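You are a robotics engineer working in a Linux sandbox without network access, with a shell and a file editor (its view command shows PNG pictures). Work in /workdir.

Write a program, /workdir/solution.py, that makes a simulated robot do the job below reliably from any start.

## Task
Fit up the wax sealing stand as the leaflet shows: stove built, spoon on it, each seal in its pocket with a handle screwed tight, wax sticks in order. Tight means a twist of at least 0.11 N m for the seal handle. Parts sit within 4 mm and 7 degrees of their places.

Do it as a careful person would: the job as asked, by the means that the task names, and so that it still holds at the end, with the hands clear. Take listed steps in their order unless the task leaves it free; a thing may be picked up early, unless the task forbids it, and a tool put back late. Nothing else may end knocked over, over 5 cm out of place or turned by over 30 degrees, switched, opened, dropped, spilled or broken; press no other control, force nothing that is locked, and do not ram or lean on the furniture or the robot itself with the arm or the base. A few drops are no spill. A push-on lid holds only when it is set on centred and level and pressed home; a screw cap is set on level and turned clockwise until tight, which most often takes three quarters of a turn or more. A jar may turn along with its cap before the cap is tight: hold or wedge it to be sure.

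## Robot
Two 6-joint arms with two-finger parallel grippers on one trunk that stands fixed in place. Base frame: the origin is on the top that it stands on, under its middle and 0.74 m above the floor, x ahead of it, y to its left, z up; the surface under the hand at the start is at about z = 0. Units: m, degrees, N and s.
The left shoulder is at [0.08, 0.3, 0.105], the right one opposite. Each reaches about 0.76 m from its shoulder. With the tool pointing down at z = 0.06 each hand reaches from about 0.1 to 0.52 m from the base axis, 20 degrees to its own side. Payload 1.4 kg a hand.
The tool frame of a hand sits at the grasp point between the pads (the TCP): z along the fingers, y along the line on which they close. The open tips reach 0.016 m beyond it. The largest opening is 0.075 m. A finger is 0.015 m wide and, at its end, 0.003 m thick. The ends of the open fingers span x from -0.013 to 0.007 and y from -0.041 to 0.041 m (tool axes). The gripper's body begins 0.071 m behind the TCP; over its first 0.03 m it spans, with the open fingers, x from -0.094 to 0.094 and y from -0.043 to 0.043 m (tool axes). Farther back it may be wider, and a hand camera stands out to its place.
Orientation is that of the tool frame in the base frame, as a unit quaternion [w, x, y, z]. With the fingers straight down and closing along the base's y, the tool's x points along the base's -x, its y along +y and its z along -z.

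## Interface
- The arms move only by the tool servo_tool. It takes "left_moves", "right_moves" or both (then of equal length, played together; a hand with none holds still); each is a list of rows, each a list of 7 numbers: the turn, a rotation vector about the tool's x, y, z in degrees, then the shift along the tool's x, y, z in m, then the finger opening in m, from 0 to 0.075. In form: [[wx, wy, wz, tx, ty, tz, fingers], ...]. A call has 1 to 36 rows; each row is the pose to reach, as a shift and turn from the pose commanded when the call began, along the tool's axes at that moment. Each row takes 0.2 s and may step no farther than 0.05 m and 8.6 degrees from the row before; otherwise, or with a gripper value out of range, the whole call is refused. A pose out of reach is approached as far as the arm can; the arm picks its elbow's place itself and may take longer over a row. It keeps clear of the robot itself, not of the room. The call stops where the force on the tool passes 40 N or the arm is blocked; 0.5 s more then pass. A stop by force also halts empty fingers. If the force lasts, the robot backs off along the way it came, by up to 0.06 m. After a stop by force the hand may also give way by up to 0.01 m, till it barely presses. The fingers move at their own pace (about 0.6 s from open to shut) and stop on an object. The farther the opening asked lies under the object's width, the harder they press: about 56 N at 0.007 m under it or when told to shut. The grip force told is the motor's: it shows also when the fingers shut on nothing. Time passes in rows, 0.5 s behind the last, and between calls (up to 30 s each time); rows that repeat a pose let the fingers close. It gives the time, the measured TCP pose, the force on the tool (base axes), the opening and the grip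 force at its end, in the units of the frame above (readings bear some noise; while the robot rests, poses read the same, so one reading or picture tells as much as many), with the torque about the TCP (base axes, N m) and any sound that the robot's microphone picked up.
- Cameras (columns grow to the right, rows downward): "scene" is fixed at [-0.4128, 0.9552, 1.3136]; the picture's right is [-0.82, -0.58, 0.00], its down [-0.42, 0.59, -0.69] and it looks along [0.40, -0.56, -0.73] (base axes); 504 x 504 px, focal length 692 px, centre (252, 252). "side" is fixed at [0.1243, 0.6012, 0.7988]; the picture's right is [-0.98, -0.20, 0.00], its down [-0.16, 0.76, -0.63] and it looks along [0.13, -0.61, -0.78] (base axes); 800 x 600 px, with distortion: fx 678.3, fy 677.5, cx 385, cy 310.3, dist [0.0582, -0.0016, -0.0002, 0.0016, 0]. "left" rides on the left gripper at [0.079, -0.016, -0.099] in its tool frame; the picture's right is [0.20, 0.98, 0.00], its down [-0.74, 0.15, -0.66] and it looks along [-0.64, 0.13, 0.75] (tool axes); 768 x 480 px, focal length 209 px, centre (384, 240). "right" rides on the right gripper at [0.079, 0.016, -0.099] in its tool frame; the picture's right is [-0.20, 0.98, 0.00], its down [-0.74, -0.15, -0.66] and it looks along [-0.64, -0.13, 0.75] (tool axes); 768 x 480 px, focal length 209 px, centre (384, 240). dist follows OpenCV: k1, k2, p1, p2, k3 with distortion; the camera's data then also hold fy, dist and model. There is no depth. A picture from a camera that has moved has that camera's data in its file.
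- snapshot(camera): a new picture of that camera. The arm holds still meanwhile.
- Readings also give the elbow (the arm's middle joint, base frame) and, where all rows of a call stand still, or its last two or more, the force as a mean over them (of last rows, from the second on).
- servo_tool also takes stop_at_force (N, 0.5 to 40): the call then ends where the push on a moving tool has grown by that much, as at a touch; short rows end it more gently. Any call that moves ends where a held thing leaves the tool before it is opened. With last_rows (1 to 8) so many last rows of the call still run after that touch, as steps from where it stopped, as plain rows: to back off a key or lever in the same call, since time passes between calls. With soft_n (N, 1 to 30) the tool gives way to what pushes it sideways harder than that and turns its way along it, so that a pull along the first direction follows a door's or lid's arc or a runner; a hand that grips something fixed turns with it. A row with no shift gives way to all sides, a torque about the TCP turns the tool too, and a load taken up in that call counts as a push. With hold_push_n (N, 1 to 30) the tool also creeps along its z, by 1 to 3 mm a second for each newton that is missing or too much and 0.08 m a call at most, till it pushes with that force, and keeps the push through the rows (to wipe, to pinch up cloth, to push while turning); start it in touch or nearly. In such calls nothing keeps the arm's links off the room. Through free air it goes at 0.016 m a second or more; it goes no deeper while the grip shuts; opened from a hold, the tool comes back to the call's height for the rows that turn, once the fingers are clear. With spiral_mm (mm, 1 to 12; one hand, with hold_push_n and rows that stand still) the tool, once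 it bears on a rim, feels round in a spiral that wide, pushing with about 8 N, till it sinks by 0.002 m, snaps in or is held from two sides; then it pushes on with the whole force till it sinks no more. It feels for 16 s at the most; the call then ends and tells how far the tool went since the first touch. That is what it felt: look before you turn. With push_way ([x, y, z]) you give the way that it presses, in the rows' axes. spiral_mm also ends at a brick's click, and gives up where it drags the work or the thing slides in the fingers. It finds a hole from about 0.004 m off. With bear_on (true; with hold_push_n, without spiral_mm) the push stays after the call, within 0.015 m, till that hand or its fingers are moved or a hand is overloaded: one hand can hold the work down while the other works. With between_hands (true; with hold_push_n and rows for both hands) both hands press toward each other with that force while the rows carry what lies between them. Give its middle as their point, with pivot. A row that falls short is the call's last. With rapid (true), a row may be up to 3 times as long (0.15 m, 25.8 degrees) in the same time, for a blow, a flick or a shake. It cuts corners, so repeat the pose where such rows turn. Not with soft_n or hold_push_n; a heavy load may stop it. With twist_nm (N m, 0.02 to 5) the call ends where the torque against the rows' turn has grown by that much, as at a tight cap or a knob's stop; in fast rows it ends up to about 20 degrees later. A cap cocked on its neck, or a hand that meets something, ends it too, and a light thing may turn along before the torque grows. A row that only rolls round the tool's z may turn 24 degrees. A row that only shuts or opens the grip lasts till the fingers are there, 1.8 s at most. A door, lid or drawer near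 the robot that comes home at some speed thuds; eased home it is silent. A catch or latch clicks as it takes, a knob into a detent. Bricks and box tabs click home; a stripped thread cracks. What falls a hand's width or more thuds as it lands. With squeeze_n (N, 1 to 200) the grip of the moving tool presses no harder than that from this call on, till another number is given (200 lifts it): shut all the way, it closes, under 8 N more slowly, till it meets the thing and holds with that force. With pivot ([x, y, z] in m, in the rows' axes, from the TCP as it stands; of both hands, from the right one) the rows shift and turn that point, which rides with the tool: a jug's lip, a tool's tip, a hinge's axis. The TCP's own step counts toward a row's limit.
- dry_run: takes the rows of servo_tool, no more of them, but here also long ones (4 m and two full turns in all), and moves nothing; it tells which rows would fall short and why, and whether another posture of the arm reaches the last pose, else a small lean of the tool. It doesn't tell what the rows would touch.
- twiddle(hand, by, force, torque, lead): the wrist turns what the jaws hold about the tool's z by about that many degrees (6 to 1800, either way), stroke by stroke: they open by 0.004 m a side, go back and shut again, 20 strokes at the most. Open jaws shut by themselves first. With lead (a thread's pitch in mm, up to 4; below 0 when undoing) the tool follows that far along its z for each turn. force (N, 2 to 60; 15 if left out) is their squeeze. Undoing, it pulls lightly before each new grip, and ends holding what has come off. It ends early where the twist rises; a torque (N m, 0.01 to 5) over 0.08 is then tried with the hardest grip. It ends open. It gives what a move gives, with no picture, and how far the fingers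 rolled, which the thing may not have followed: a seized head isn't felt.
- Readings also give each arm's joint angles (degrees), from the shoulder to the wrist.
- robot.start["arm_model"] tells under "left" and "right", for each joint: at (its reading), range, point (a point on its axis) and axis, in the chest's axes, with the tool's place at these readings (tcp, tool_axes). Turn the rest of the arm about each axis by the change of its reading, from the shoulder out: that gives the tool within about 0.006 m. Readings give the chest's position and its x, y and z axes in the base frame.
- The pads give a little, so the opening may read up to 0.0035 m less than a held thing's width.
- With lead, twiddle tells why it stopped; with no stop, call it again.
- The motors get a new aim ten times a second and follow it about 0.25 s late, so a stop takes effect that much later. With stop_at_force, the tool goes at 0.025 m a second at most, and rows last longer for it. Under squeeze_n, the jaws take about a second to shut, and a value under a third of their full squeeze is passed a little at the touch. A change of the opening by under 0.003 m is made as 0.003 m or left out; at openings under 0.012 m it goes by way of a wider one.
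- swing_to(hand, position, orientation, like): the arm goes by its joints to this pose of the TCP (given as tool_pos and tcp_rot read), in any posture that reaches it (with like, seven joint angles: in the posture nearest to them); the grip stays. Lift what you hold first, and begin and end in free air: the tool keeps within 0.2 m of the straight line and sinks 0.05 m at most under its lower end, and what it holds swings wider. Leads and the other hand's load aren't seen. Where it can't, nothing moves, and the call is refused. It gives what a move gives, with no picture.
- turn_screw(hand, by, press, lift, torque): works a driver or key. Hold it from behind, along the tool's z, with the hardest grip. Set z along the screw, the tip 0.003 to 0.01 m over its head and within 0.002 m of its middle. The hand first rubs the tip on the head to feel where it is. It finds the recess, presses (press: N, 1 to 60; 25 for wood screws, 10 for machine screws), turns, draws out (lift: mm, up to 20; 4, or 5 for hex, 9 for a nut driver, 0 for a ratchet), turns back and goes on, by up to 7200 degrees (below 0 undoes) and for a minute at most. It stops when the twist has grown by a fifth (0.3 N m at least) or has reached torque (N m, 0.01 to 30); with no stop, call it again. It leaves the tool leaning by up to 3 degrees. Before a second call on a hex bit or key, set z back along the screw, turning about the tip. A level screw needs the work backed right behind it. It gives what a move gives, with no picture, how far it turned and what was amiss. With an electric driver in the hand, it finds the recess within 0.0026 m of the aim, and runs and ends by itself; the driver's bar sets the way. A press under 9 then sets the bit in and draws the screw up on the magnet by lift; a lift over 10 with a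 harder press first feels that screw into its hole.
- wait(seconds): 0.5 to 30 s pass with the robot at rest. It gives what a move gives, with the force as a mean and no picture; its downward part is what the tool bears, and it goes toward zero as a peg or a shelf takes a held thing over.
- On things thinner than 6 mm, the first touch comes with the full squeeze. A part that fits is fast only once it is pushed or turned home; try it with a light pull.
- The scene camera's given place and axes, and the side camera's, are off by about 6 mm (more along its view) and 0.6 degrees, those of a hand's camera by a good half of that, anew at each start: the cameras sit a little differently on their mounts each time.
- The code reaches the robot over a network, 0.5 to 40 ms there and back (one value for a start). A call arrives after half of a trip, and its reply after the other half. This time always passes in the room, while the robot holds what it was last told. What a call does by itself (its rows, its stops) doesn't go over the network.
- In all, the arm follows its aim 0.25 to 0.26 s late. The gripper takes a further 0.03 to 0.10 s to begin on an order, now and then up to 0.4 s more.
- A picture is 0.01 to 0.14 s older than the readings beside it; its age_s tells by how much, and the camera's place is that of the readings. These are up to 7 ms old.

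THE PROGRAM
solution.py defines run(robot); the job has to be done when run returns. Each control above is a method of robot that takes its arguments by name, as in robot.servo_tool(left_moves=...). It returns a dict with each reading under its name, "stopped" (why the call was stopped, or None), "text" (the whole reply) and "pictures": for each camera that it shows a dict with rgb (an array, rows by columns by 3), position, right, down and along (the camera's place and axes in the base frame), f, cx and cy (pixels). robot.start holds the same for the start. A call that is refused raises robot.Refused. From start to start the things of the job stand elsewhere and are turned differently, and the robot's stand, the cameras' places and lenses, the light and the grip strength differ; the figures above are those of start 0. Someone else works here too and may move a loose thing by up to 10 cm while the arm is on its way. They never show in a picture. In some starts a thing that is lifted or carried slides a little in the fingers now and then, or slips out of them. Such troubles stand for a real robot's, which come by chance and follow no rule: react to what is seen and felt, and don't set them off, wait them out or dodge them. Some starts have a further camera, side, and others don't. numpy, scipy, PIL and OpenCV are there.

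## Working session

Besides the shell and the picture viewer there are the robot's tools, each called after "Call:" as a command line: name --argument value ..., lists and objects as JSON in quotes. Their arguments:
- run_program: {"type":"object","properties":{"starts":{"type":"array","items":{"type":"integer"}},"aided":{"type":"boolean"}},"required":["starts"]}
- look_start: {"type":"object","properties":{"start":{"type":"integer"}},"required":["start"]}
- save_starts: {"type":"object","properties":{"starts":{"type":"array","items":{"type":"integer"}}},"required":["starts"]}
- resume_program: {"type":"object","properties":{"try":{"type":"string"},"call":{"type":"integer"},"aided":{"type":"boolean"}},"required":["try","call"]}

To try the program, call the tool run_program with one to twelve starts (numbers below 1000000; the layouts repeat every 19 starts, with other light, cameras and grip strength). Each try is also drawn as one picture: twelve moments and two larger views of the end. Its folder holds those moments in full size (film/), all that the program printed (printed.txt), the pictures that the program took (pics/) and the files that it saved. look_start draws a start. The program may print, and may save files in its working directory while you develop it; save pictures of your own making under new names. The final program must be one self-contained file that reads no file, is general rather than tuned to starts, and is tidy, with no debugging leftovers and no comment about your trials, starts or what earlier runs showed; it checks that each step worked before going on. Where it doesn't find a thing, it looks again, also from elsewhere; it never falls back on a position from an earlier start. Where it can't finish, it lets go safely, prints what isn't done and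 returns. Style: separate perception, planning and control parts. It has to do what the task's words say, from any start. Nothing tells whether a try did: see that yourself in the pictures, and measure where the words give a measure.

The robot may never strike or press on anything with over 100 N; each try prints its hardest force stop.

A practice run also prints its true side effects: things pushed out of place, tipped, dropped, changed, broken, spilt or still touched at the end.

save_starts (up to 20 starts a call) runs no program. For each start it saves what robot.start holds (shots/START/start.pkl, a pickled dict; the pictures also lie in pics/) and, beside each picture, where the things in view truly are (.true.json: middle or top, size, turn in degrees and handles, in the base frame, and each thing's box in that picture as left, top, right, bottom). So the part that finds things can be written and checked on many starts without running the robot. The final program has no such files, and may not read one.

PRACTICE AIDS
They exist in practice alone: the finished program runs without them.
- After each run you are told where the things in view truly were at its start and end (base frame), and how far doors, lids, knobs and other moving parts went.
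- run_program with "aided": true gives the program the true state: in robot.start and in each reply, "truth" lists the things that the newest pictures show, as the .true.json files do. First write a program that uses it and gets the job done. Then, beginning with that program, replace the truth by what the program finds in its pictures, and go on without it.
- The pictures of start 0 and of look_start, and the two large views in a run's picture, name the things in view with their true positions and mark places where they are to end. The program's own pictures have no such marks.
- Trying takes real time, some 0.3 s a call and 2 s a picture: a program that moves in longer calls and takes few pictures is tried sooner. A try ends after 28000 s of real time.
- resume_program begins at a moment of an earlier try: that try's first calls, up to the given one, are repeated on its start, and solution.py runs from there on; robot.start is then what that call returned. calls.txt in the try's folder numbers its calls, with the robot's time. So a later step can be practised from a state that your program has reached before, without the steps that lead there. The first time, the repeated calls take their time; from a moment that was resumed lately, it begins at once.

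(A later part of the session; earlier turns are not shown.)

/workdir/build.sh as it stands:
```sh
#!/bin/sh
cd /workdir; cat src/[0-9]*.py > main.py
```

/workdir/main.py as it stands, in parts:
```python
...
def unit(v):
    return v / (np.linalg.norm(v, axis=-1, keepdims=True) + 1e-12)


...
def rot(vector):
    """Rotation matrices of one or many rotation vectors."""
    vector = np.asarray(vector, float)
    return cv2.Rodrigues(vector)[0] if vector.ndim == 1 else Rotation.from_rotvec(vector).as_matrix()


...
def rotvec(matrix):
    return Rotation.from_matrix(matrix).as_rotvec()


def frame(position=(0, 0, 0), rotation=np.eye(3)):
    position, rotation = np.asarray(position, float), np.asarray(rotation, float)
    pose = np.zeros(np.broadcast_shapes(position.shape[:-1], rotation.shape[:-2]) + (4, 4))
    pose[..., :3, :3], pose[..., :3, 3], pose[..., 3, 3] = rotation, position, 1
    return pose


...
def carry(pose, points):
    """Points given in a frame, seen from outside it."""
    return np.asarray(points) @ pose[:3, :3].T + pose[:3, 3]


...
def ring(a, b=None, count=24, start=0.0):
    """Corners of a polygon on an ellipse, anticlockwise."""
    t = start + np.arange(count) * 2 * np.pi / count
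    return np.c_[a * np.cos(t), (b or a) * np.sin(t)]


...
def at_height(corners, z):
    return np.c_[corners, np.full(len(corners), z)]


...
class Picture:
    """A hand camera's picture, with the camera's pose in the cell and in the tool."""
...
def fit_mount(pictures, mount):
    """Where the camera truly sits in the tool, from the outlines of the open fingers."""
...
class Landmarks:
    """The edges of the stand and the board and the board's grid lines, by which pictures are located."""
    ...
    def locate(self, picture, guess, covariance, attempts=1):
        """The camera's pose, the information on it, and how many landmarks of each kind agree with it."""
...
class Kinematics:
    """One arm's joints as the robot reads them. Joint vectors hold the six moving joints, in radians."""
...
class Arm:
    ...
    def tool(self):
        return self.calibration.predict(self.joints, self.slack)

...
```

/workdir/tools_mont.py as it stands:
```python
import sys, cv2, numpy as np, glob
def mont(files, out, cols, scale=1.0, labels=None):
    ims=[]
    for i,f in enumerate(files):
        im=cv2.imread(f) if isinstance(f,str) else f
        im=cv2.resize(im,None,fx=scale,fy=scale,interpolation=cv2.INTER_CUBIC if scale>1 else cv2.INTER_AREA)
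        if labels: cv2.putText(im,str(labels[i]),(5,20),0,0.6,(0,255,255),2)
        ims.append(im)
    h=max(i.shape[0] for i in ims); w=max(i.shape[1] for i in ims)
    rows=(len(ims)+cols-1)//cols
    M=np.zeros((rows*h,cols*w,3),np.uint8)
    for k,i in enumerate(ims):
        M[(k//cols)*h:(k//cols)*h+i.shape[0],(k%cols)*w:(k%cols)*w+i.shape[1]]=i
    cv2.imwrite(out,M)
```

```bash
cd /workdir; cat runs/008_start0/my.txt; grep -E "anneal|trial|down" runs/008_start14/my.txt
```

```text
   settle [-1.  -0.5 -0. ] [ 0.1 -0.1  0.3]
   settle [-0.1 -1.4  0.6] [-0.   0.1  0. ]
   settle [-0.8 -0.8 -1.2] [-0.1  0.  -0.3]
   settle [-1.  -0.5 -0.7] [-0.3 -0.1  0.3]
   settle [-0.2  1.3 -0.1] [ 0.1 -0.3  0.5]
anneal [ 0.1 -0.8 -2.6] [ 0.3  0.2 -0.3] | [-0.1  0.1 -0.3] [ 0.1  0.2 -0.1] [ -5.  19. -22.  25. -13. -13.] | [-0.4 -0.1 -0.6] [ 0.1  0.2 -0.1]
anneal [-0.   1.5 -0.5] [-0.   0.2  0.1] | [ 0.4 -0.5  0.2] [ 0.1 -0.1 -0.1] [  5.  19. -31.  15.  10.  -6.] | [ 0.4 -0.3  0.3] [ 0.  0. -0.]
anneal [-0.4 -0.4 -1.5] [ 0.2  0.1 -0. ] | [-0.1  0.2 -1. ] [0.4 0.3 0. ] [  5.  41. -42.  46.  16.   1.] | [-0.3  0.1 -1.1] [ 0.4  0.2 -0.1]
anneal [ 0.6 -0.8  0.4] [-0.   0.  -0.2] | [ 0.5 -0.1  0.1] [0. 0. 0.] [ -4.  14. -20.   8.  -1.  -1.] | [ 0.5 -0.4 -0. ] [0.  0.  0.1]
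anneal [ 1.3 -1.5 -0.5] [ 0.1 -0.1 -0.3] | [-1.   1.4 -1.9] [0.4 0.3 0.1] [-1.  7. 26. 13. 13.  1.] | [-1.1  1.5 -1.9] [0.4 0.3 0. ]
anneal [-1.4  0.5 -2. ] [ 0.   0.4 -0.1] | [-2.1  0.8 -2. ] [ 0.2  0.5 -0. ] [ 5.  2. 34. 15. -9.  5.] | [-1.8  1.3 -1.9] [0.2 0.5 0.1]
anneal [-1.3 -0.4 -0. ] [ 0.1  0.3 -0. ] | [-1.   0.7 -2. ] [ 0.5  0.3 -0.2] [  7.  29.  -4.  32.   7. -22.] | [-1.3  0.5 -2.2] [ 0.4  0.3 -0.2]
anneal [-0.7  0.4 -2.1] [ 0.4  0.2 -0.2] | [-0.4  1.  -1.8] [ 0.4  0.3 -0.2] [ -1.  28.  -4.  27.   7. -30.] | [-0.5  0.7 -1.8] [ 0.5  0.3 -0.3]
trial 0 10.0 0 2.5 2.5 1.0000000000000002
    hover [-3.9  0.9  3. ] [10.4  0.1 -0. ] [ 1.5 -1.1  0.7]
    touch [-5.2  1.1  0.1] [10.5 -0.2 -0.2] [0.9 0.2 0.6]
    slide [-0.6 -0.9 -4.3] [10.7 -0.7 -0.4] [-3.8  1.8 -0.7]
    up    [-0.1 -1.1 -9.4] [ 1.  -0.9 -0. ] [ 1.6 -1.9  0.8]
    down  [ -0.7  -0.9 -15.4] [ 0.6 -0.8  0. ] [ 1.4 -2.1 -0.8]
    truth (array([0. , 0.1, 0.1]), -118.0, 1) [-0.7  1.5 20.6] [ 0.1  0.3 -0.1]
trial 1 10.0 1 2.5 2.5 1.0
    hover [-3.4  2.2  2.7] [10.2  0.2  0.1] [0.5 1.2 0.4]
    touch [-1.4  0.4 -4. ] [10.1  0.4  0. ] [-0.2 -0.9  1.3]
    slide [-0.7  0.3 -4.5] [10.6  0.2 -0.5] [-1.4 -2.7  1.4]
    up    [-0.4  0.3 -7.9] [ 0.2  0.3 -0.2] [ 1.  -2.4  0.2]
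    down  [ -1.2   0.7 -13.6] [0.1 0.3 0.2] [ 0.  -0.2  0.2]
    truth (array([0. , 0.1, 0.1]), -118.0, 0) [-0.7  0.6 22.7] [-0.3 -0.3 -0.2]
trial 2 10.0 2 2.5 2.5 1.0
    hover [-1.9  1.3  3.4] [10.1 -0.1 -0.2] [ 1.5 -0.9 -0.1]
    touch [-0.2  0.9 -5.2] [ 9.4 -0.   0.3] [-0.6 -0.4  1. ]
    slide [-0.   0.9 -5.4] [9.9 0.  0.4] [ 3.9 -3.5 -1.1]
    up    [ 0.8  0.9 -8.1] [-0.1 -0.1  0. ] [-0.7 -1.1 -0.7]
    down  [  0.6   0.9 -14.1] [-0.8 -0.1  0. ] [ 0.5 -1.   0.5]
    truth (array([0. , 0.1, 0.1]), -117.0, 0) [-1.1  0.9 19.2] [ 0.  -0.2  0. ]
trial 3 10.0 3 2.5 2.5 1.0
    hover [-1.3  0.5  3.3] [10.1 -0.   0.1] [ 2.  -2.2 -0.1]
    touch [-3.1 -0.7 -0.5] [10.1 -0.3  0. ] [-1.1 -1.   3.6]
    slide [ 1.  -0.5 -5.9] [10.4 -0.7  0.2] [1.4 2.  1.4]
    up    [ 1.4 -0.5 -8.2] [ 0.  -0.6 -0. ] [ 2.3 -0.7 -0.3]
    down  [  0.7  -0.8 -15. ] [-0.3 -0.5 -0.4] [-0.1 -0.5 -0.1]
    truth (array([0. , 0.1, 0.1]), -117.0, 0) [ 0.2 -0.4 22.6] [ 0.1 -0.3  0. ]
trial 4 10.0 0 4 4 -1.0000000000000002
    hover [-5.  -0.5  2.3] [10.7  0.1 -0.2] [0.2 0.4 1. ]
    touch [-5.7 -0.3  0. ] [10.7  0.   0. ] [ 0.6 -1.3  3.1]
    slide [-0.7 -1.2 -5.7] [10.6 -0.2  0.3] [-3.8  4.8 -0.6]
    up    [ -0.3  -1.1 -13.1] [ 1.3 -0.3  0.3] [-0.6 -0.8  0.2]
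    down  [ -0.9  -1.  -18.5] [ 0.9 -0.3  0.3] [ 1.5 -2.8  0.1]
    truth (array([0. , 0.1, 0.1]), -117.0, 0) [-1.3 -0.1 21.4] [ 0.1  0.  -0.1]
trial 5 10.0 1 4 4 1.0
    hover [-2.4  1.9  3.1] [10.2 -0.1  0.3] [ 2.3 -1.3 -0.6]
    touch [-1.2  0.9 -1.1] [10.1 -0.  -0. ] [-0.6 -0.6  1. ]
    slide [-0.4  0.5 -4.2] [10.5 -0.  -0.6] [-2.7 -3.7  1.7]
    up    [-0.2  0.5 -9.1] [-0.2  0.4  0.2] [ 1.9 -3.1  0.6]
    down  [ -1.1   0.6 -15.5] [-0.2  0.3  0.4] [ 0.1 -1.   1.2]
    truth (array([0. , 0.1, 0.1]), -117.0, 0) [-0.1  1.  22.3] [-0.3 -0.4  0. ]
trial 6 10.0 2 4 4 1.0
    hover [-2.7  2.   5.5] [10.3  0.3  0.1] [ 1.  -1.1  0. ]
    touch [-0.9  1.3 -1.2] [9.8 0.  0. ] [0.2 1.1 5.6]
    slide [ 0.7  0.9 -6.3] [ 9.7 -0.2 -0. ] [ 5.1 -3.1  1.9]
    up    [ 1.5  1.1 -9.3] [-0.1 -0.3 -0.2] [ 0.6 -0.2 -0.6]
    down  [  0.8   1.2 -16. ] [-0.7 -0.3 -0.2] [0.9 0.3 0.6]
    truth (array([0. , 0.1, 0.1]), -117.0, 0) [-0.9 -0.6 20.5] [-0.2 -0.4  0. ]
trial 7 10.0 3 4 4 -1.0
    hover [-2.1 -1.1  4.7] [10.1  0.  -0.1] [ 2.3 -0.5  0.4]
    touch [-1.7 -2.7 -0.1] [10.  -0.4  0.1] [ 0.  -1.2  4.9]
    slide [ 1.5 -0.8 -5.6] [10.3 -0.5  0.3] [3.3 1.4 1.5]
    up    [ 2.  -0.9 -9.8] [-0.3 -0.5  0.1] [ 3.1 -1.2  0.6]
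    down  [  0.4  -1.2 -15.2] [-0.3 -0.5 -0.3] [ 0.  -1.7 -0.7]
    truth (array([0. , 0.1, 0.1]), -117.0, 0) [-0.7  1.4 19.8] [0.  0.1 0.1]
trial 8 14.999999999999998 0 2.5 2.5 -1.0000000000000002
    hover [-3.6 -1.   3.6] [15.5  0.3  0.1] [-0.4 -0.6  0.2]
    touch [-4.  -0.1  0.4] [15.3  0.4 -0. ] [ 1.5 -1.7  2.6]
    slide [-1.2 -1.  -3.5] [16.1  0.  -0.1] [-3.5  3.1 -1.3]
    up    [-0.7 -1.3 -7.4] [ 1.2 -0.2  0.3] [ 0.8 -1.3 -0.3]
    down  [ -1.4  -1.  -14. ] [ 0.7 -0.2  0.4] [ 2.6 -2.   0.7]
    truth (array([0. , 0.1, 0.1]), -117.0, 0) [-0.8  0.9 21.2] [0.2 0.2 0.1]
trial 9 14.999999999999998 1 2.5 2.5 -1.0
    hover [-2.1  0.1  3.9] [15.3  0.1  0.3] [-0.2 -0.5  0.4]
    touch [-1.9  0.5 -3.2] [14.8  0.1 -0.2] [ 0.  -0.4  1.1]
    slide [-1.   0.5 -4.1] [15.6  0.2 -0.2] [-1.8 -1.6  0.8]
    up    [-0.5  0.9 -8.2] [ 0.4  0.8 -0.1] [ 1.1 -2.1 -1.5]
    down  [ -1.3   0.9 -13.3] [0.3 0.8 0.3] [ 0.4  0.3 -0.1]
    truth (array([0. , 0.1, 0.1]), -116.0, 0) [ 0.9 -1.7 21.9] [-0.2 -0.2  0.1]
trial 10 14.999999999999998 2 2.5 2.5 -1.0
    hover [-2.8 -1.   4.1] [15.3  0.3 -0.1] [-0.2  0.   0.3]
    touch [-1.5 -0.1 -0.1] [15.1  0.3  0.2] [-0.7  0.2  2. ]
    slide [ 0.8  1.  -2.4] [15.1  0.3  0.2] [ 3.4 -2.7  2.9]
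    up    [ 1.4  1.1 -8.7] [0.1 0.1 0. ] [-0.8 -0.6 -1.2]
    down  [  1.5   0.8 -13.4] [-0.5  0.1 -0. ] [ 0.5 -0.7  0.7]
    truth (array([0. , 0.1, 0.1]), -116.0, 0) [ 1.3  2.1 20.6] [-0.2 -0.3  0.1]
trial 11 14.999999999999998 3 2.5 2.5 1.0
    hover [-2.1  2.2  4.6] [15.4  0.2  0.1] [ 0.2 -0.4 -0.4]
    touch [-2.4  0.8  0.3] [15.  -0.1 -0.3] [ 0.1 -2.4  2.3]
    slide [ 1.9  0.5 -0.3] [15.2  0.1  0.3] [1.7 2.3 2.2]
    up    [ 1.8 -1.  -4.9] [ 0.1 -0.6  0.2] [ 0.3 -1.4  0.3]
    down  [  0.7  -1.4 -13.4] [-0.2 -1.  -0.3] [-0.8  0.5  0.4]
    truth (array([0. , 0.1, 0.1]), -116.0, 0) [ 0.5 -2.5 20.1] [-0.1  0.1  0.1]
trial 12 14.999999999999998 0 4 4 1.0000000000000002
    hover [-5.9  1.2  3.4] [16.   0.1  0.3] [ 1.2 -1.2 -1.2]
    touch [-2.9  1.5  0.7] [15.1  0.1 -0.1] [ 0.3 -0.8  1.5]
    slide [ 0.8 -0.4  0.3] [15.1 -0.4 -0.4] [-3.   4.   1.7]
    up    [-0.2 -1.1 -0.6] [ 0.1 -0.6  0.1] [-0.8  0.   5. ]
    down  [-1.2 -1.1 -8.5] [-0.1 -0.7  0.1] [-0.3 -0.8  1. ]
    truth (array([0. , 0.1, 0.1]), -117.0, 0) [ 1.6  0.3 19.9] [-0.3 -0.  -0.3]
trial 13 14.999999999999998 1 4 4 -1.0
    hover [-1.8 -0.4  5.5] [15.2 -0.1  0.2] [ 1.8 -1.8  0.1]
    touch [-1.7  0.5 -4.1] [14.8  0.6 -0.3] [-1.1  0.2  3. ]
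    slide [-1.   0.5 -4.2] [15.9  0.4 -0.4] [-2.2 -3.9  3.2]
    up    [-0.3  1.  -9.3] [0.1 1.1 0. ] [ 0.9 -2.9 -0.5]
    down  [ -1.1   1.  -17.2] [0.1 1.2 0.4] [-0.6 -1.6  0.9]
    truth (array([0. , 0.1, 0.1]), -116.0, 0) [ 1.5 -0.5 22.2] [-0.  -0.2  0.2]
trial 14 14.999999999999998 2 4 4 -1.0
    hover [-3.2 -1.4  5.4] [15.3  0.1 -0. ] [ 1.4 -0.3  0.4]
    touch [-1.3  0.1 -0.3] [14.8  0.4  0.3] [ 0.4 -0.4  2.6]
    slide [ 1.1  1.  -4.1] [14.8  0.3  0.4] [ 4.5 -2.2  1.4]
    up    [  1.9   1.2 -10. ] [-0.2  0.2  0.5] [ 1.6 -0.8  0.3]
    down  [  0.8   1.2 -17.4] [-0.7  0.2  0.3] [0.5 0.9 1.6]
    truth (array([0. , 0.1, 0.1]), -116.0, 0) [ 0.5  0.4 20.9] [ 0.2 -0.1  0. ]
trial 15 14.999999999999998 3 4 4 1.0
    hover [-2.2  0.3  2. ] [15.2 -0.2 -0.1] [-0.4  0.5 -0.6]
    touch [-2.3 -0.   0.2] [15.1 -0.1 -0.3] [ 0.6 -1.8  3.1]
    slide [ 1.8 -1.6 -4.8] [15.1 -0.4  0.4] [1.2 3.6 4. ]
    up    [  2.1  -1.5 -10.8] [-0.2 -1.   0.4] [ 3.6 -0.5  0.1]
    down  [  0.8  -1.9 -18. ] [-0.4 -1.4 -0.2] [ 0.2 -0.6  0.4]
    truth (array([0. , 0.1, 0.1]), -116.0, 0) [ 1.  -0.2 19.3] [ 0.4 -0.   0.3]
anneal [-0.8  0.1  2.8] [-0.3 -0.3 -0.3] | [ 1.  -0.9 -1.5] [ 0.1  0.1 -0.1] [  3.  52. -55.  15.   5.  -9.] | [ 1.2 -0.7 -1.9] [ 0.2  0.1 -0.1]
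anneal [ 0.4 -0.5 -1.9] [ 0.2  0.3 -0. ] | [-1.   0.3  1.6] [-0.1  0.  -0.1] [  3. -27.  11.  11.  -8.  -5.] | [-0.7  0.4  1.5] [-0.1 -0.  -0.1]
anneal [ 0.4 -0.5  2.6] [-0.2 -0.1 -0.1] | [-1.7  0.4 -0.1] [ 0.3  0.1 -0. ] [16. -9. 12. 27. 19.  7.] | [-1.8  0.8 -0. ] [ 0.2  0.2 -0. ]
anneal [-2.1  0.1  2.6] [-0.2 -0.  -0.4] | [-1.6  0.4 -1.5] [ 0.2  0.1 -0.2] [ 14. -28.  78. -32.  10. -11.] | [-2.   0.  -1.6] [ 0.2  0.1 -0.3]
anneal [-2.3  0.1 -3.6] [ 0.3  0.4 -0.1] | [ 0.3 -1.2  1.8] [-0.3 -0.3 -0.2] [  8. -18.  -4. -23.  -6. -15.] | [ 0.4 -1.2  1.9] [-0.3 -0.4 -0.2]
anneal [ 0.7 -1.   2.2] [-0.2 -0.3 -0.2] | [ 0.6 -1.5  2.4] [-0.3 -0.5 -0.2] [ 11. -20. -13. -25.   3.  -9.] | [ 0.7 -1.3  2.4] [-0.3 -0.5 -0.2]
anneal [ 0.4 -1.5  0.3] [-0.1 -0.3 -0.2] | [ 1.3 -1.3  1.3] [-0.3 -0.4 -0.2] [  2.  -1. -20. -29.  -3. -16.] | [ 1.2 -1.7  1.3] [-0.2 -0.4 -0.3]
anneal [ 0.8 -0.3  3.6] [-0.2 -0.4  0.1] | [ 1.2 -0.7  0.8] [-0.3 -0.3 -0.3] [ -7.  -7.  -0. -34. -20. -32.] | [ 1.5 -0.4  0.6] [-0.3 -0.3 -0.2]
trial 0 a pose is out of reach
trial 1 10.0 1 2.5 2.5 1.0000000000000002
    down  [ -1.2   0.5 -16.5] [-0.3  0.4  0.1] [ 3.  -1.8  1. ]
trial 2 10.0 2 2.5 2.5 1.0
    down  [  0.9   1.2 -17.1] [-0.9 -0.2 -0.5] [ 0.1 -0.5  1.1]
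trial 3 10.0 3 2.5 2.5 1.0
    down  [  0.8  -0.8 -18. ] [-0.1 -0.8 -0.5] [ 1.9 -2.   0.2]
trial 4 a pose is out of reach
trial 5 10.0 1 4 4 1.0000000000000002
    down  [11.4  2.5 -0. ] [-2.  -0.4  1. ] [ 1.7 -0.4  6.1]
trial 6 10.0 2 4 4 1.0
    down  [  2.5   1.9 -19.3] [-1.4  0.  -0.5] [ 1.  -0.1  4.1]
trial 7 10.0 3 4 4 -1.0
    down  [ 1.8 -2.9 -7. ] [-0.6 -0.1 -0.3] [ 0.3 -0.5  1.1]
trial 8 a pose is out of reach
trial 9 14.999999999999998 1 2.5 2.5 -1.0000000000000002
    down  [-1.2 -1.8  0.3] [-0.  -0.8  0.2] [ 1.8 -1.3  5.3]
trial 10 14.999999999999998 2 2.5 2.5 -1.0
    down  [  2.9   1.8 -18.4] [-1.2  0.6 -0.5] [-0.9 -0.2 -0.2]
trial 11 14.999999999999998 3 2.5 2.5 1.0
    down  [ 1.2 -0.2  0.6] [-0.5  0.7 -0.2] [ 0.5 -1.6  5.2]
trial 12 a pose is out of reach
trial 13 14.999999999999998 1 4 4 -1.0000000000000002
    down  [10.5 -3.7  0.5] [-2.  -1.6  0.9] [2.2 0.  5.5]
trial 14 14.999999999999998 2 4 4 -1.0
    down  [ 7.8 -2.7  0.5] [-1.  -0.8 -0.2] [-1.2  1.1 13.1]
trial 15 14.999999999999998 3 4 4 1.0
    down  [10.4  2.3  0.6] [-1.8  1.1 -0.9] [ 1.8 -1.6  6.4]
```

```bash
cd /workdir; grep -v -E "anneal|settle|truth" runs/008_start14/my.txt | head -60; python - <<'EOF'
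import pickle
for s in (0,14):
    L=pickle.load(open(f'runs/008_start{s}/log.pkl','rb'));p=None
    for i,(n,k,r) in enumerate(L):
        c=[(t['centre'][:2],t['yaw']) for t in r.get('truth',[]) if t['name']=='sealing stand']
        if c and c!=p: print(i,r.get('time_s'),c,end='; ');p=c
    print()
print([t for t in L[0][2]['truth'] if 'stand' in t['name'] or 'board' in t['name']])
print({t['name'] for n,k,r in L for t in r.get('truth',[])})
EOF
```

```text
trial 0 a pose is out of reach
trial 1 10.0 1 2.5 2.5 1.0000000000000002
    hover [-2.3 -0.6  7. ] [10.1 -0.6 -0.1] [ 3.  -1.2  0.6]
    touch [-3.6  1.9 -0. ] [10.1  0.  -0.2] [-0.1  1.4  4.2]
    slide [-1.   0.3 -6. ] [10.7  0.2 -0.6] [-1.2 -3.9  2.6]
    up    [-0.3  0.2 -9.3] [-0.1  0.5 -0.2] [ 1.6 -2.2  1.4]
    down  [ -1.2   0.5 -16.5] [-0.3  0.4  0.1] [ 3.  -1.8  1. ]
trial 2 10.0 2 2.5 2.5 1.0
    hover [-2.4  1.8  3.5] [10.4  0.1  0.1] [ 2.  -1.3  0.1]
    touch [-0.4  1.1 -2. ] [ 9.7  0.2 -0.4] [-0.3  0.5  2.8]
    slide [-0.1  0.8 -5.6] [ 9.9  0.2 -0.4] [ 4.1 -3.3 -0.2]
    up    [ 0.9  1.1 -9. ] [-0.5  0.1 -0.4] [-0.8  0.9 -0.9]
    down  [  0.9   1.2 -17.1] [-0.9 -0.2 -0.5] [ 0.1 -0.5  1.1]
trial 3 10.0 3 2.5 2.5 1.0
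    hover [-1.7  1.1  4.8] [10.5  0.2  0.1] [ 2.4 -1.9  0.1]
    touch [-1.   0.6 -0.5] [10.1 -0.1 -0.5] [ 0.8 -1.5  8.2]
    slide [ 1.7 -0.5 -2.4] [10.8 -0.3  0.1] [0.7 2.9 1.9]
    up    [ 1.7 -0.5 -9.1] [ 0.2 -0.7 -0.3] [ 2.6 -1.3 -0.3]
    down  [  0.8  -0.8 -18. ] [-0.1 -0.8 -0.5] [ 1.9 -2.   0.2]
trial 4 a pose is out of reach
trial 5 10.0 1 4 4 1.0000000000000002
    hover [-1.7  1.9  1.4] [10.2  0.4  0. ] [ 0.3 -0.3  0.6]
    touch [-0.9  3.2  0.6] [9.6 0.3 0.5] [ 2.9 -1.   4.2]
    slide [10.5  3.1  0.4] [9.3 0.  0.1] [-3.4 -0.6  5.3]
    up    [12.   2.6  0.2] [-1.8  0.   0.9] [ 0.5 -1.1  4.4]
    down  [11.4  2.5 -0. ] [-2.  -0.4  1. ] [ 1.7 -0.4  6.1]
trial 6 10.0 2 4 4 1.0
    hover [-2.4  0.9  5.8] [10.3 -0.   0.2] [ 2.1 -1.4  0.2]
    touch [-0.1  1.3 -6.6] [ 9.1 -0.  -0.3] [ 0.8 -0.6  3.2]
    slide [ 0.8  1.1 -6.8] [ 9.6 -0.1 -0.4] [ 5.9 -3.7  2.8]
    up    [  3.3   1.6 -14.4] [-1.   0.  -0.4] [-0.2  0.8 -0.5]
    down  [  2.5   1.9 -19.3] [-1.4  0.  -0.5] [ 1.  -0.1  4.1]
trial 7 10.0 3 4 4 -1.0
    hover [-1.6 -0.8  1.2] [10.2 -0.3 -0.1] [-2.4  2.9 -2.1]
    touch [-1.1 -1.   0.5] [ 9.6  0.2 -0.3] [ 1.4 -1.3  4.2]
    slide [ 4.3 -2.3 -0.2] [10.   0.2  0. ] [1.7 3.3 5.8]
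    up    [ 3.7 -2.7 -3.9] [-0.6  0.1 -0.2] [ 1.9 -0.6  1.2]
    down  [ 1.8 -2.9 -7. ] [-0.6 -0.1 -0.3] [ 0.3 -0.5  1.1]
trial 8 a pose is out of reach
trial 9 14.999999999999998 1 2.5 2.5 -1.0000000000000002
    hover [-1.9 -0.4  7.9] [15.2 -0.4 -0.1] [ 2.3 -0.7 -0.7]
    touch [-1.7 -0.9  1.5] [15.2 -0.1  0.5] [0.5 1.7 6. ]
    slide [ 0.2 -1.   1.5] [16.  -0.3 -0.3] [-2.3 -1.   5.6]
    up    [ 0.  -1.2  0.9] [ 0.1 -0.4 -0.1] [ 1.3 -1.6  3.8]
    down  [-1.2 -1.8  0.3] [-0.  -0.8  0.2] [ 1.8 -1.3  5.3]
trial 10 14.999999999999998 2 2.5 2.5 -1.0
    hover [-2.  -1.5  1.3] [14.9 -0.1 -0. ] [ 0.2  0.6 -0.5]
    touch [-3.6 -1.3  1.3] [15.5  0.4 -0.1] [ 1.5 -0.9  2.1]
    slide [ 0.4 -0.4  0.9] [15.2  0.6  0.1] [ 2.1 -2.   3.9]
    up    [  2.9   1.7 -14. ] [-0.9  0.7 -0.5] [-1.7  1.2 -0.3]
    down  [  2.9   1.8 -18.4] [-1.2  0.6 -0.5] [-0.9 -0.2 -0.2]
trial 11 14.999999999999998 3 2.5 2.5 1.0
    hover [-2.9  1.9  5. ] [15.1  0.2  0.1] [-0.3  0.4 -1.6]
    touch [ 0.6 -0.3  0.9] [14.3  0.1  0. ] [ 1.2 -1.5  1.8]
    slide [2.4 0.1 0.2] [15.4  0.1 -0. ] [0.5 2.2 5.5]
    up    [ 1.8 -0.   0.5] [-0.2  0.1 -0. ] [ 2.  -1.6  3.9]
    down  [ 1.2 -0.2  0.6] [-0.5  0.7 -0.2] [ 0.5 -1.6  5.2]
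trial 12 a pose is out of reach
trial 13 14.999999999999998 1 4 4 -1.0000000000000002
    hover [-1.7 -1.5  5.9] [15.2 -0.4 -0.2] [ 2.2 -1.7 -0.3]
0 0.0 [([0.357, -0.01], -90.0)]; 148 150.6 [([0.356, -0.009], -90.0)]; 
0 0.0 [([0.407, -0.06], -90.0)]; 118 127.1 [([0.405, -0.058], -89.0)]; 221 210.1 [([0.405, -0.059], -89.0)]; 
[{'name': 'sealing stand', 'centre': [0.407, -0.06, 0.051], 'size': [0.28, 0.136, 0.084], 'yaw': -90.0, 'tilt': 0, 'foot_top_z': [0.009, 0.093]}]
{'melting spoon', 'tea light', 'oval seal', 'seal handle', 'sealing stand', 'stove plate', 'hexagon seal', 'stove leg', 'sealing wax stick', 'square seal', 'blue work board'}
```

```bash
cd /workdir
python - <<'EOF'
import cv2,numpy as np
from tools_mont import mont
P='runs/003_start0/pics/'
C=[('036_right',(510,0,710,110)),('031_right',(60,0,260,150)),('041_right',(360,60,520,230)),('038_right',(500,0,700,70)),('013_left',(20,120,180,200)),('013_left',(230,20,380,170)),('020_left',(60,220,220,330)),('027_right',(0,110,270,260)),('029_right',(650,50,768,150)),('006_left',(560,0,768,160)),('036_right',(300,100,420,210)),('029_right',(110,80,220,170))]
ims=[]
for f,(a,b,c,d) in C:
    im=cv2.imread(P+f+'.png')[b:d,a:c];s=min(520/im.shape[1],380/im.shape[0]);ims.append(cv2.resize(im,None,fx=s,fy=s,interpolation=cv2.INTER_CUBIC))
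mont(ims,'tmp/a.png',3)
EOF
```

```text
(no output)
```

View /workdir/tmp/a.png

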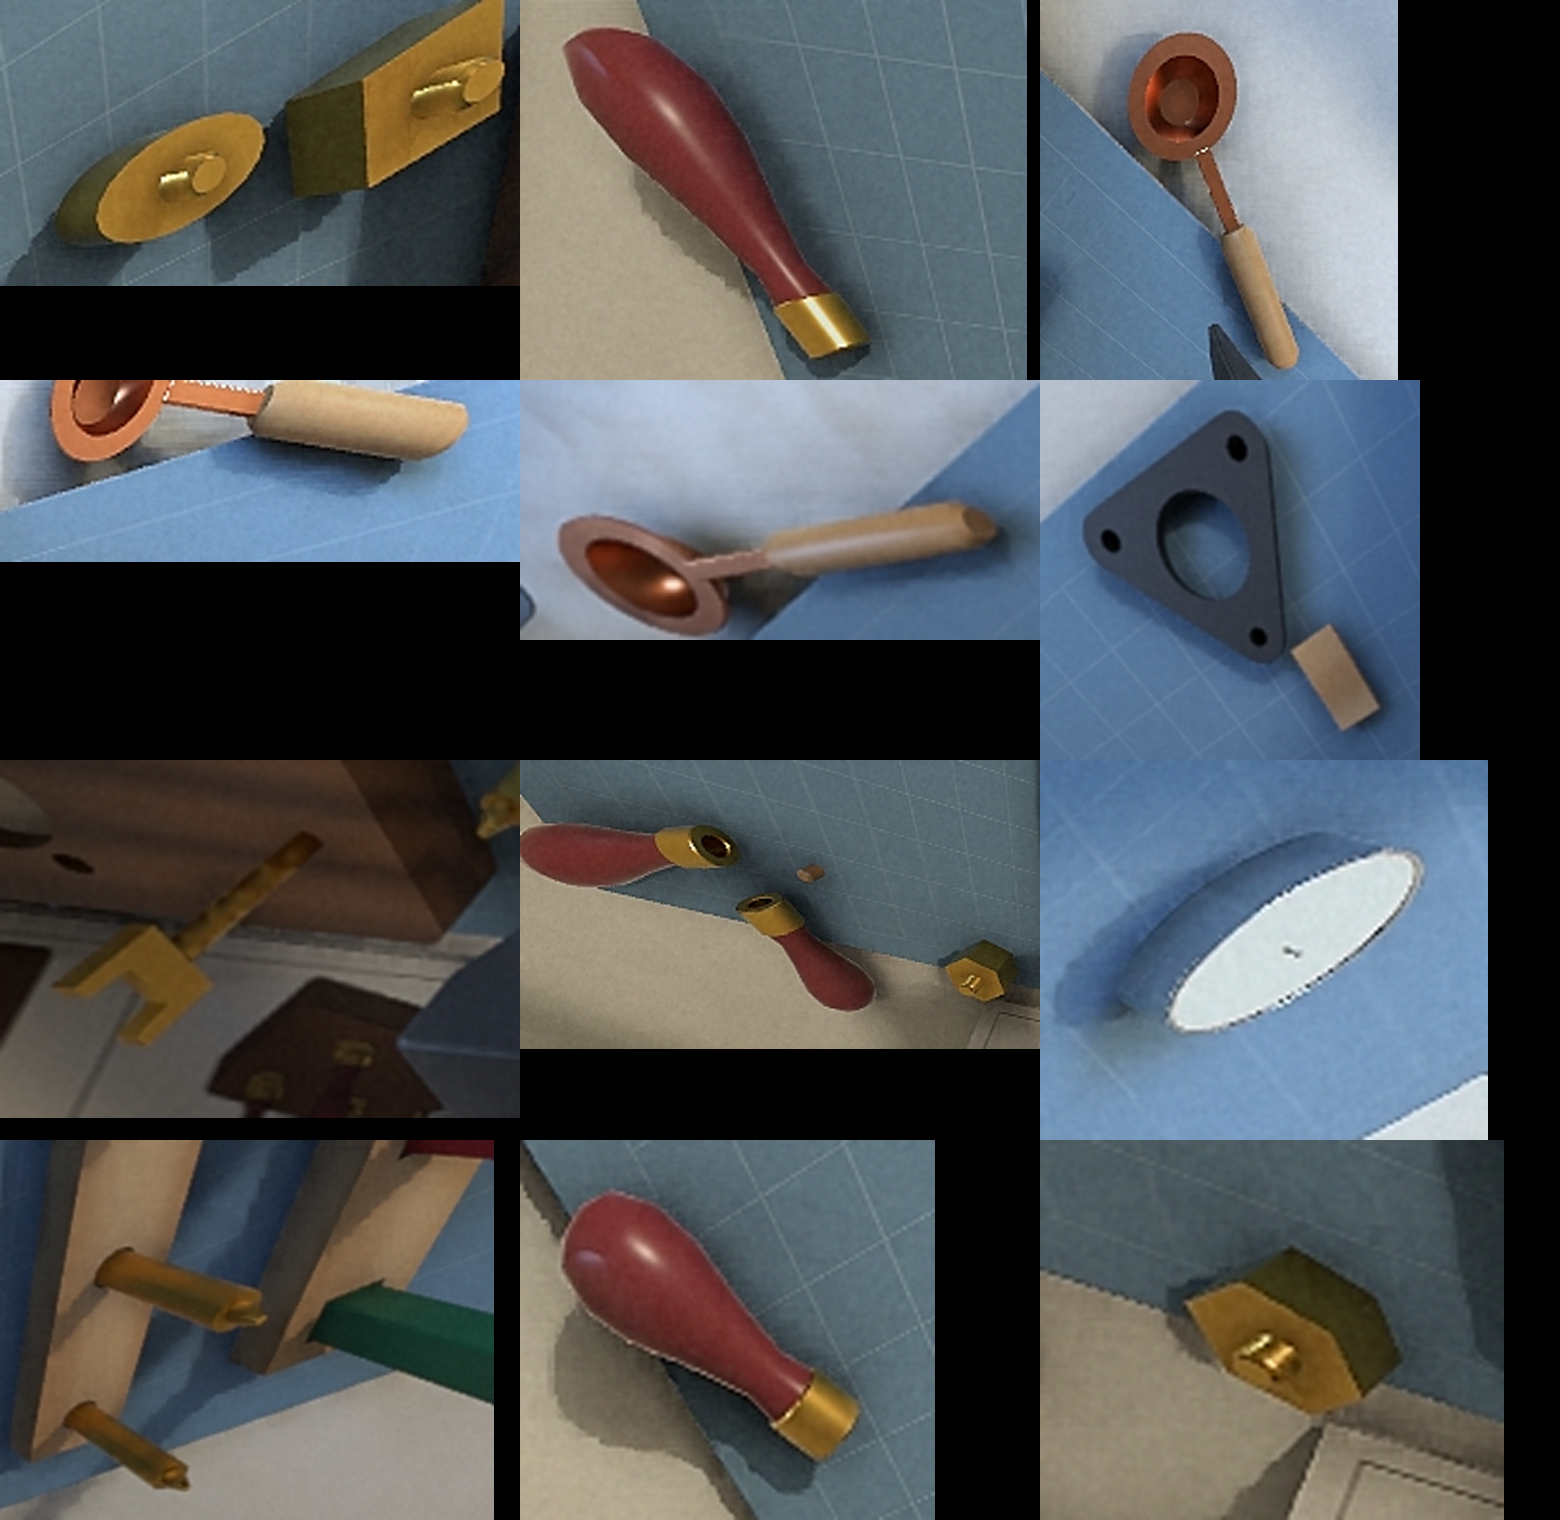

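```bash
cd /workdir; cat > src/05_solid.py <<'EOF'
class Solid:
    """A stack of rings with equal corner counts, bottom to top; each pair of rings spans a convex piece."""

    def __init__(self, rings, colour=None, marks=()):
        """Marks are further outlines on the top (+1) or bottom (-1) face, as (corners, face)."""
        self.rings, self.colour = np.array(rings, float), colour
        low, high = self.rings[:-1], self.rings[1:]
        sides = unit(np.cross(np.roll(high, -1, 1) - low, high - np.roll(low, -1, 1)))
        top = unit(np.cross(high[-1], np.roll(high[-1], -1, 0)).sum(0))
        normals = np.concatenate([sides, np.broadcast_to([top, -top], (len(sides), 2, 3))], 1)
        anchors = np.concatenate([low, high[:, :1], low[:, :1]], 1)
        self.planes = np.concatenate([normals, np.sum(normals * anchors, -1, keepdims=True)], -1)
        faces = np.concatenate([np.broadcast_to(-top, sides[:1].shape), sides, np.broadcast_to(top, sides[:1].shape)])
        edges = [(self.rings, np.roll(self.rings, -1, 1), faces[:-1], faces[1:]), (low, high, np.roll(sides, 1, 1), sides)]
        edges += [(corners, np.roll(corners, -1, 0), np.tile(face * top, (len(corners), 1)), 0 * corners)
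                  for corners, face in marks]
        self.edges = np.concatenate([np.stack(group, -2).reshape(-1, 4, 3) for group in edges])

    def crosses(self, points, eye):
        """Whether the lines from points to an eye pass through this solid."""
        heights = points @ self.planes[..., :3].reshape(-1, 3).T - self.planes[..., 3].ravel() + 3e-4
        rates = (eye - points) @ self.planes[..., :3].reshape(-1, 3).T
        shares = (-heights / np.where(rates == 0, 1e-12, rates)).reshape(len(points), *self.planes.shape[:2])
        leaving = rates.reshape(shares.shape) >= 0
        first, last = np.where(leaving, 0, shares).max(-1), np.where(leaving, shares, 1).min(-1)
        return (np.maximum(first, 0) < np.minimum(last, 1)).any(-1)

    def distance(self, points):
        """How far points are from this solid, at least; negative inside."""
        heights = points @ self.planes[..., :3].reshape(-1, 3).T - self.planes[..., 3].ravel()
        return heights.reshape(len(points), *self.planes.shape[:2]).max(-1).min(-1)


def prism(corners, bottom, top, colour=None, marks=()):
    return Solid([at_height(corners, bottom), at_height(corners, top)], colour, marks)


def lathe(profile, colour=None, marks=(), count=20, pose=np.eye(4)):
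    """A solid of revolution from pairs of height and radius."""
    return Solid([carry(pose, at_height(ring(radius, count=count), z)) for z, radius in profile], colour, marks)


class Shape:
    """Solids that move as one, with points sampled on their edges."""

    def __init__(self, *solids):
        self.solids = solids
        self.corners = np.vstack([solid.rings.reshape(-1, 3) for solid in solids])
        starts, ends, left, right = np.concatenate([solid.edges for solid in solids]).swapaxes(0, 1)
        lengths = np.linalg.norm(ends - starts, axis=1)
        counts = np.ceil(lengths / 0.003).astype(int)
        edge = np.repeat(np.arange(len(counts)), counts)
        shares = np.concatenate([(np.arange(count) + 0.5) / count for count in counts])
        self.points = starts[edge] + (ends - starts)[edge] * shares[:, None]
        self.directions, self.left, self.right = unit(ends - starts)[edge], left[edge], right[edge]
        self.sharp = np.sum(self.left * self.right, 1) < 0.65

    def crosses(self, points, eye):
        return np.any([solid.crosses(points, eye) for solid in self.solids], 0)

    def distance(self, points):
        return np.min([solid.distance(points) for solid in self.solids], 0)

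    def outline(self, eye):
        """The edge points that show from an eye, and the edges' directions."""
        sights = eye - self.points
        left, right = np.sum(self.left * sights, 1) > 0, np.sum(self.right * sights, 1) > 0
        shown = (left != right) | (left & right & self.sharp)
        shown &= np.abs(np.sum(unit(sights) * self.directions, 1)) < 0.93
        shown[shown] = ~self.crosses(self.points[shown], eye)
        return self.points[shown], self.directions[shown]


EOF
cat > mkds.py <<'EOF'
from main import *
import pickle
lm=Landmarks();D=[]
for run in ['005_start0','005_start1','005_start6','005_start14']:
    L=pickle.load(open(f'runs/{run}/log.pkl','rb'));am,out=pickle.load(open(f'tmp/loc_{run}.pkl','rb'))
    mounts={}
    for h in('left','right'):
        s=L[0][2];K=Kinematics(am[h],s['chest position']);axes=np.transpose([s['pictures'][h][k] for k in('right','down','along')])
        m=frame([0.0789,0.016 if h=='right' else -0.016,-0.0991],rot(rotvec(K.tool[:3,:3].T@axes)))
        ps=[Picture(L[o['j']][2]['pictures'][h],m,.075) for o in out if o['h']==h and o['r'][h+'_opening']>.074][:4];mounts[h]=fit_mount(ps,m)
    for o in out:
        h=o['h'];r=L[o['j']][2];p=Picture(r['pictures'][h],mounts[h],o['r'][h+'_opening'])
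        pose,info,c=lm.locate(p,o['T'],np.diag([.001]*3+[.005]*3)**2)
        if c[0]+c[1]<25 or c.sum()<100: continue
        D.append(dict(run=run,h=h,data=r['pictures'][h],mount=mounts[h],opening=p.opening,pose=pose,truth=[dict(t,centre=np.array(t['centre'])-o['S']) for t in r['truth']]))
print(len(D));pickle.dump(D,open('tmp/ds.pkl','wb'))
EOF
./build.sh; OMP_NUM_THREADS=1 python mkds.py; python - <<'EOF'
from tools_mont import *
mont([f'shots/{i}/pics/000_right.png' for i in range(12)],'tmp/a.png',3,.6)
EOF
```

```text
213
```

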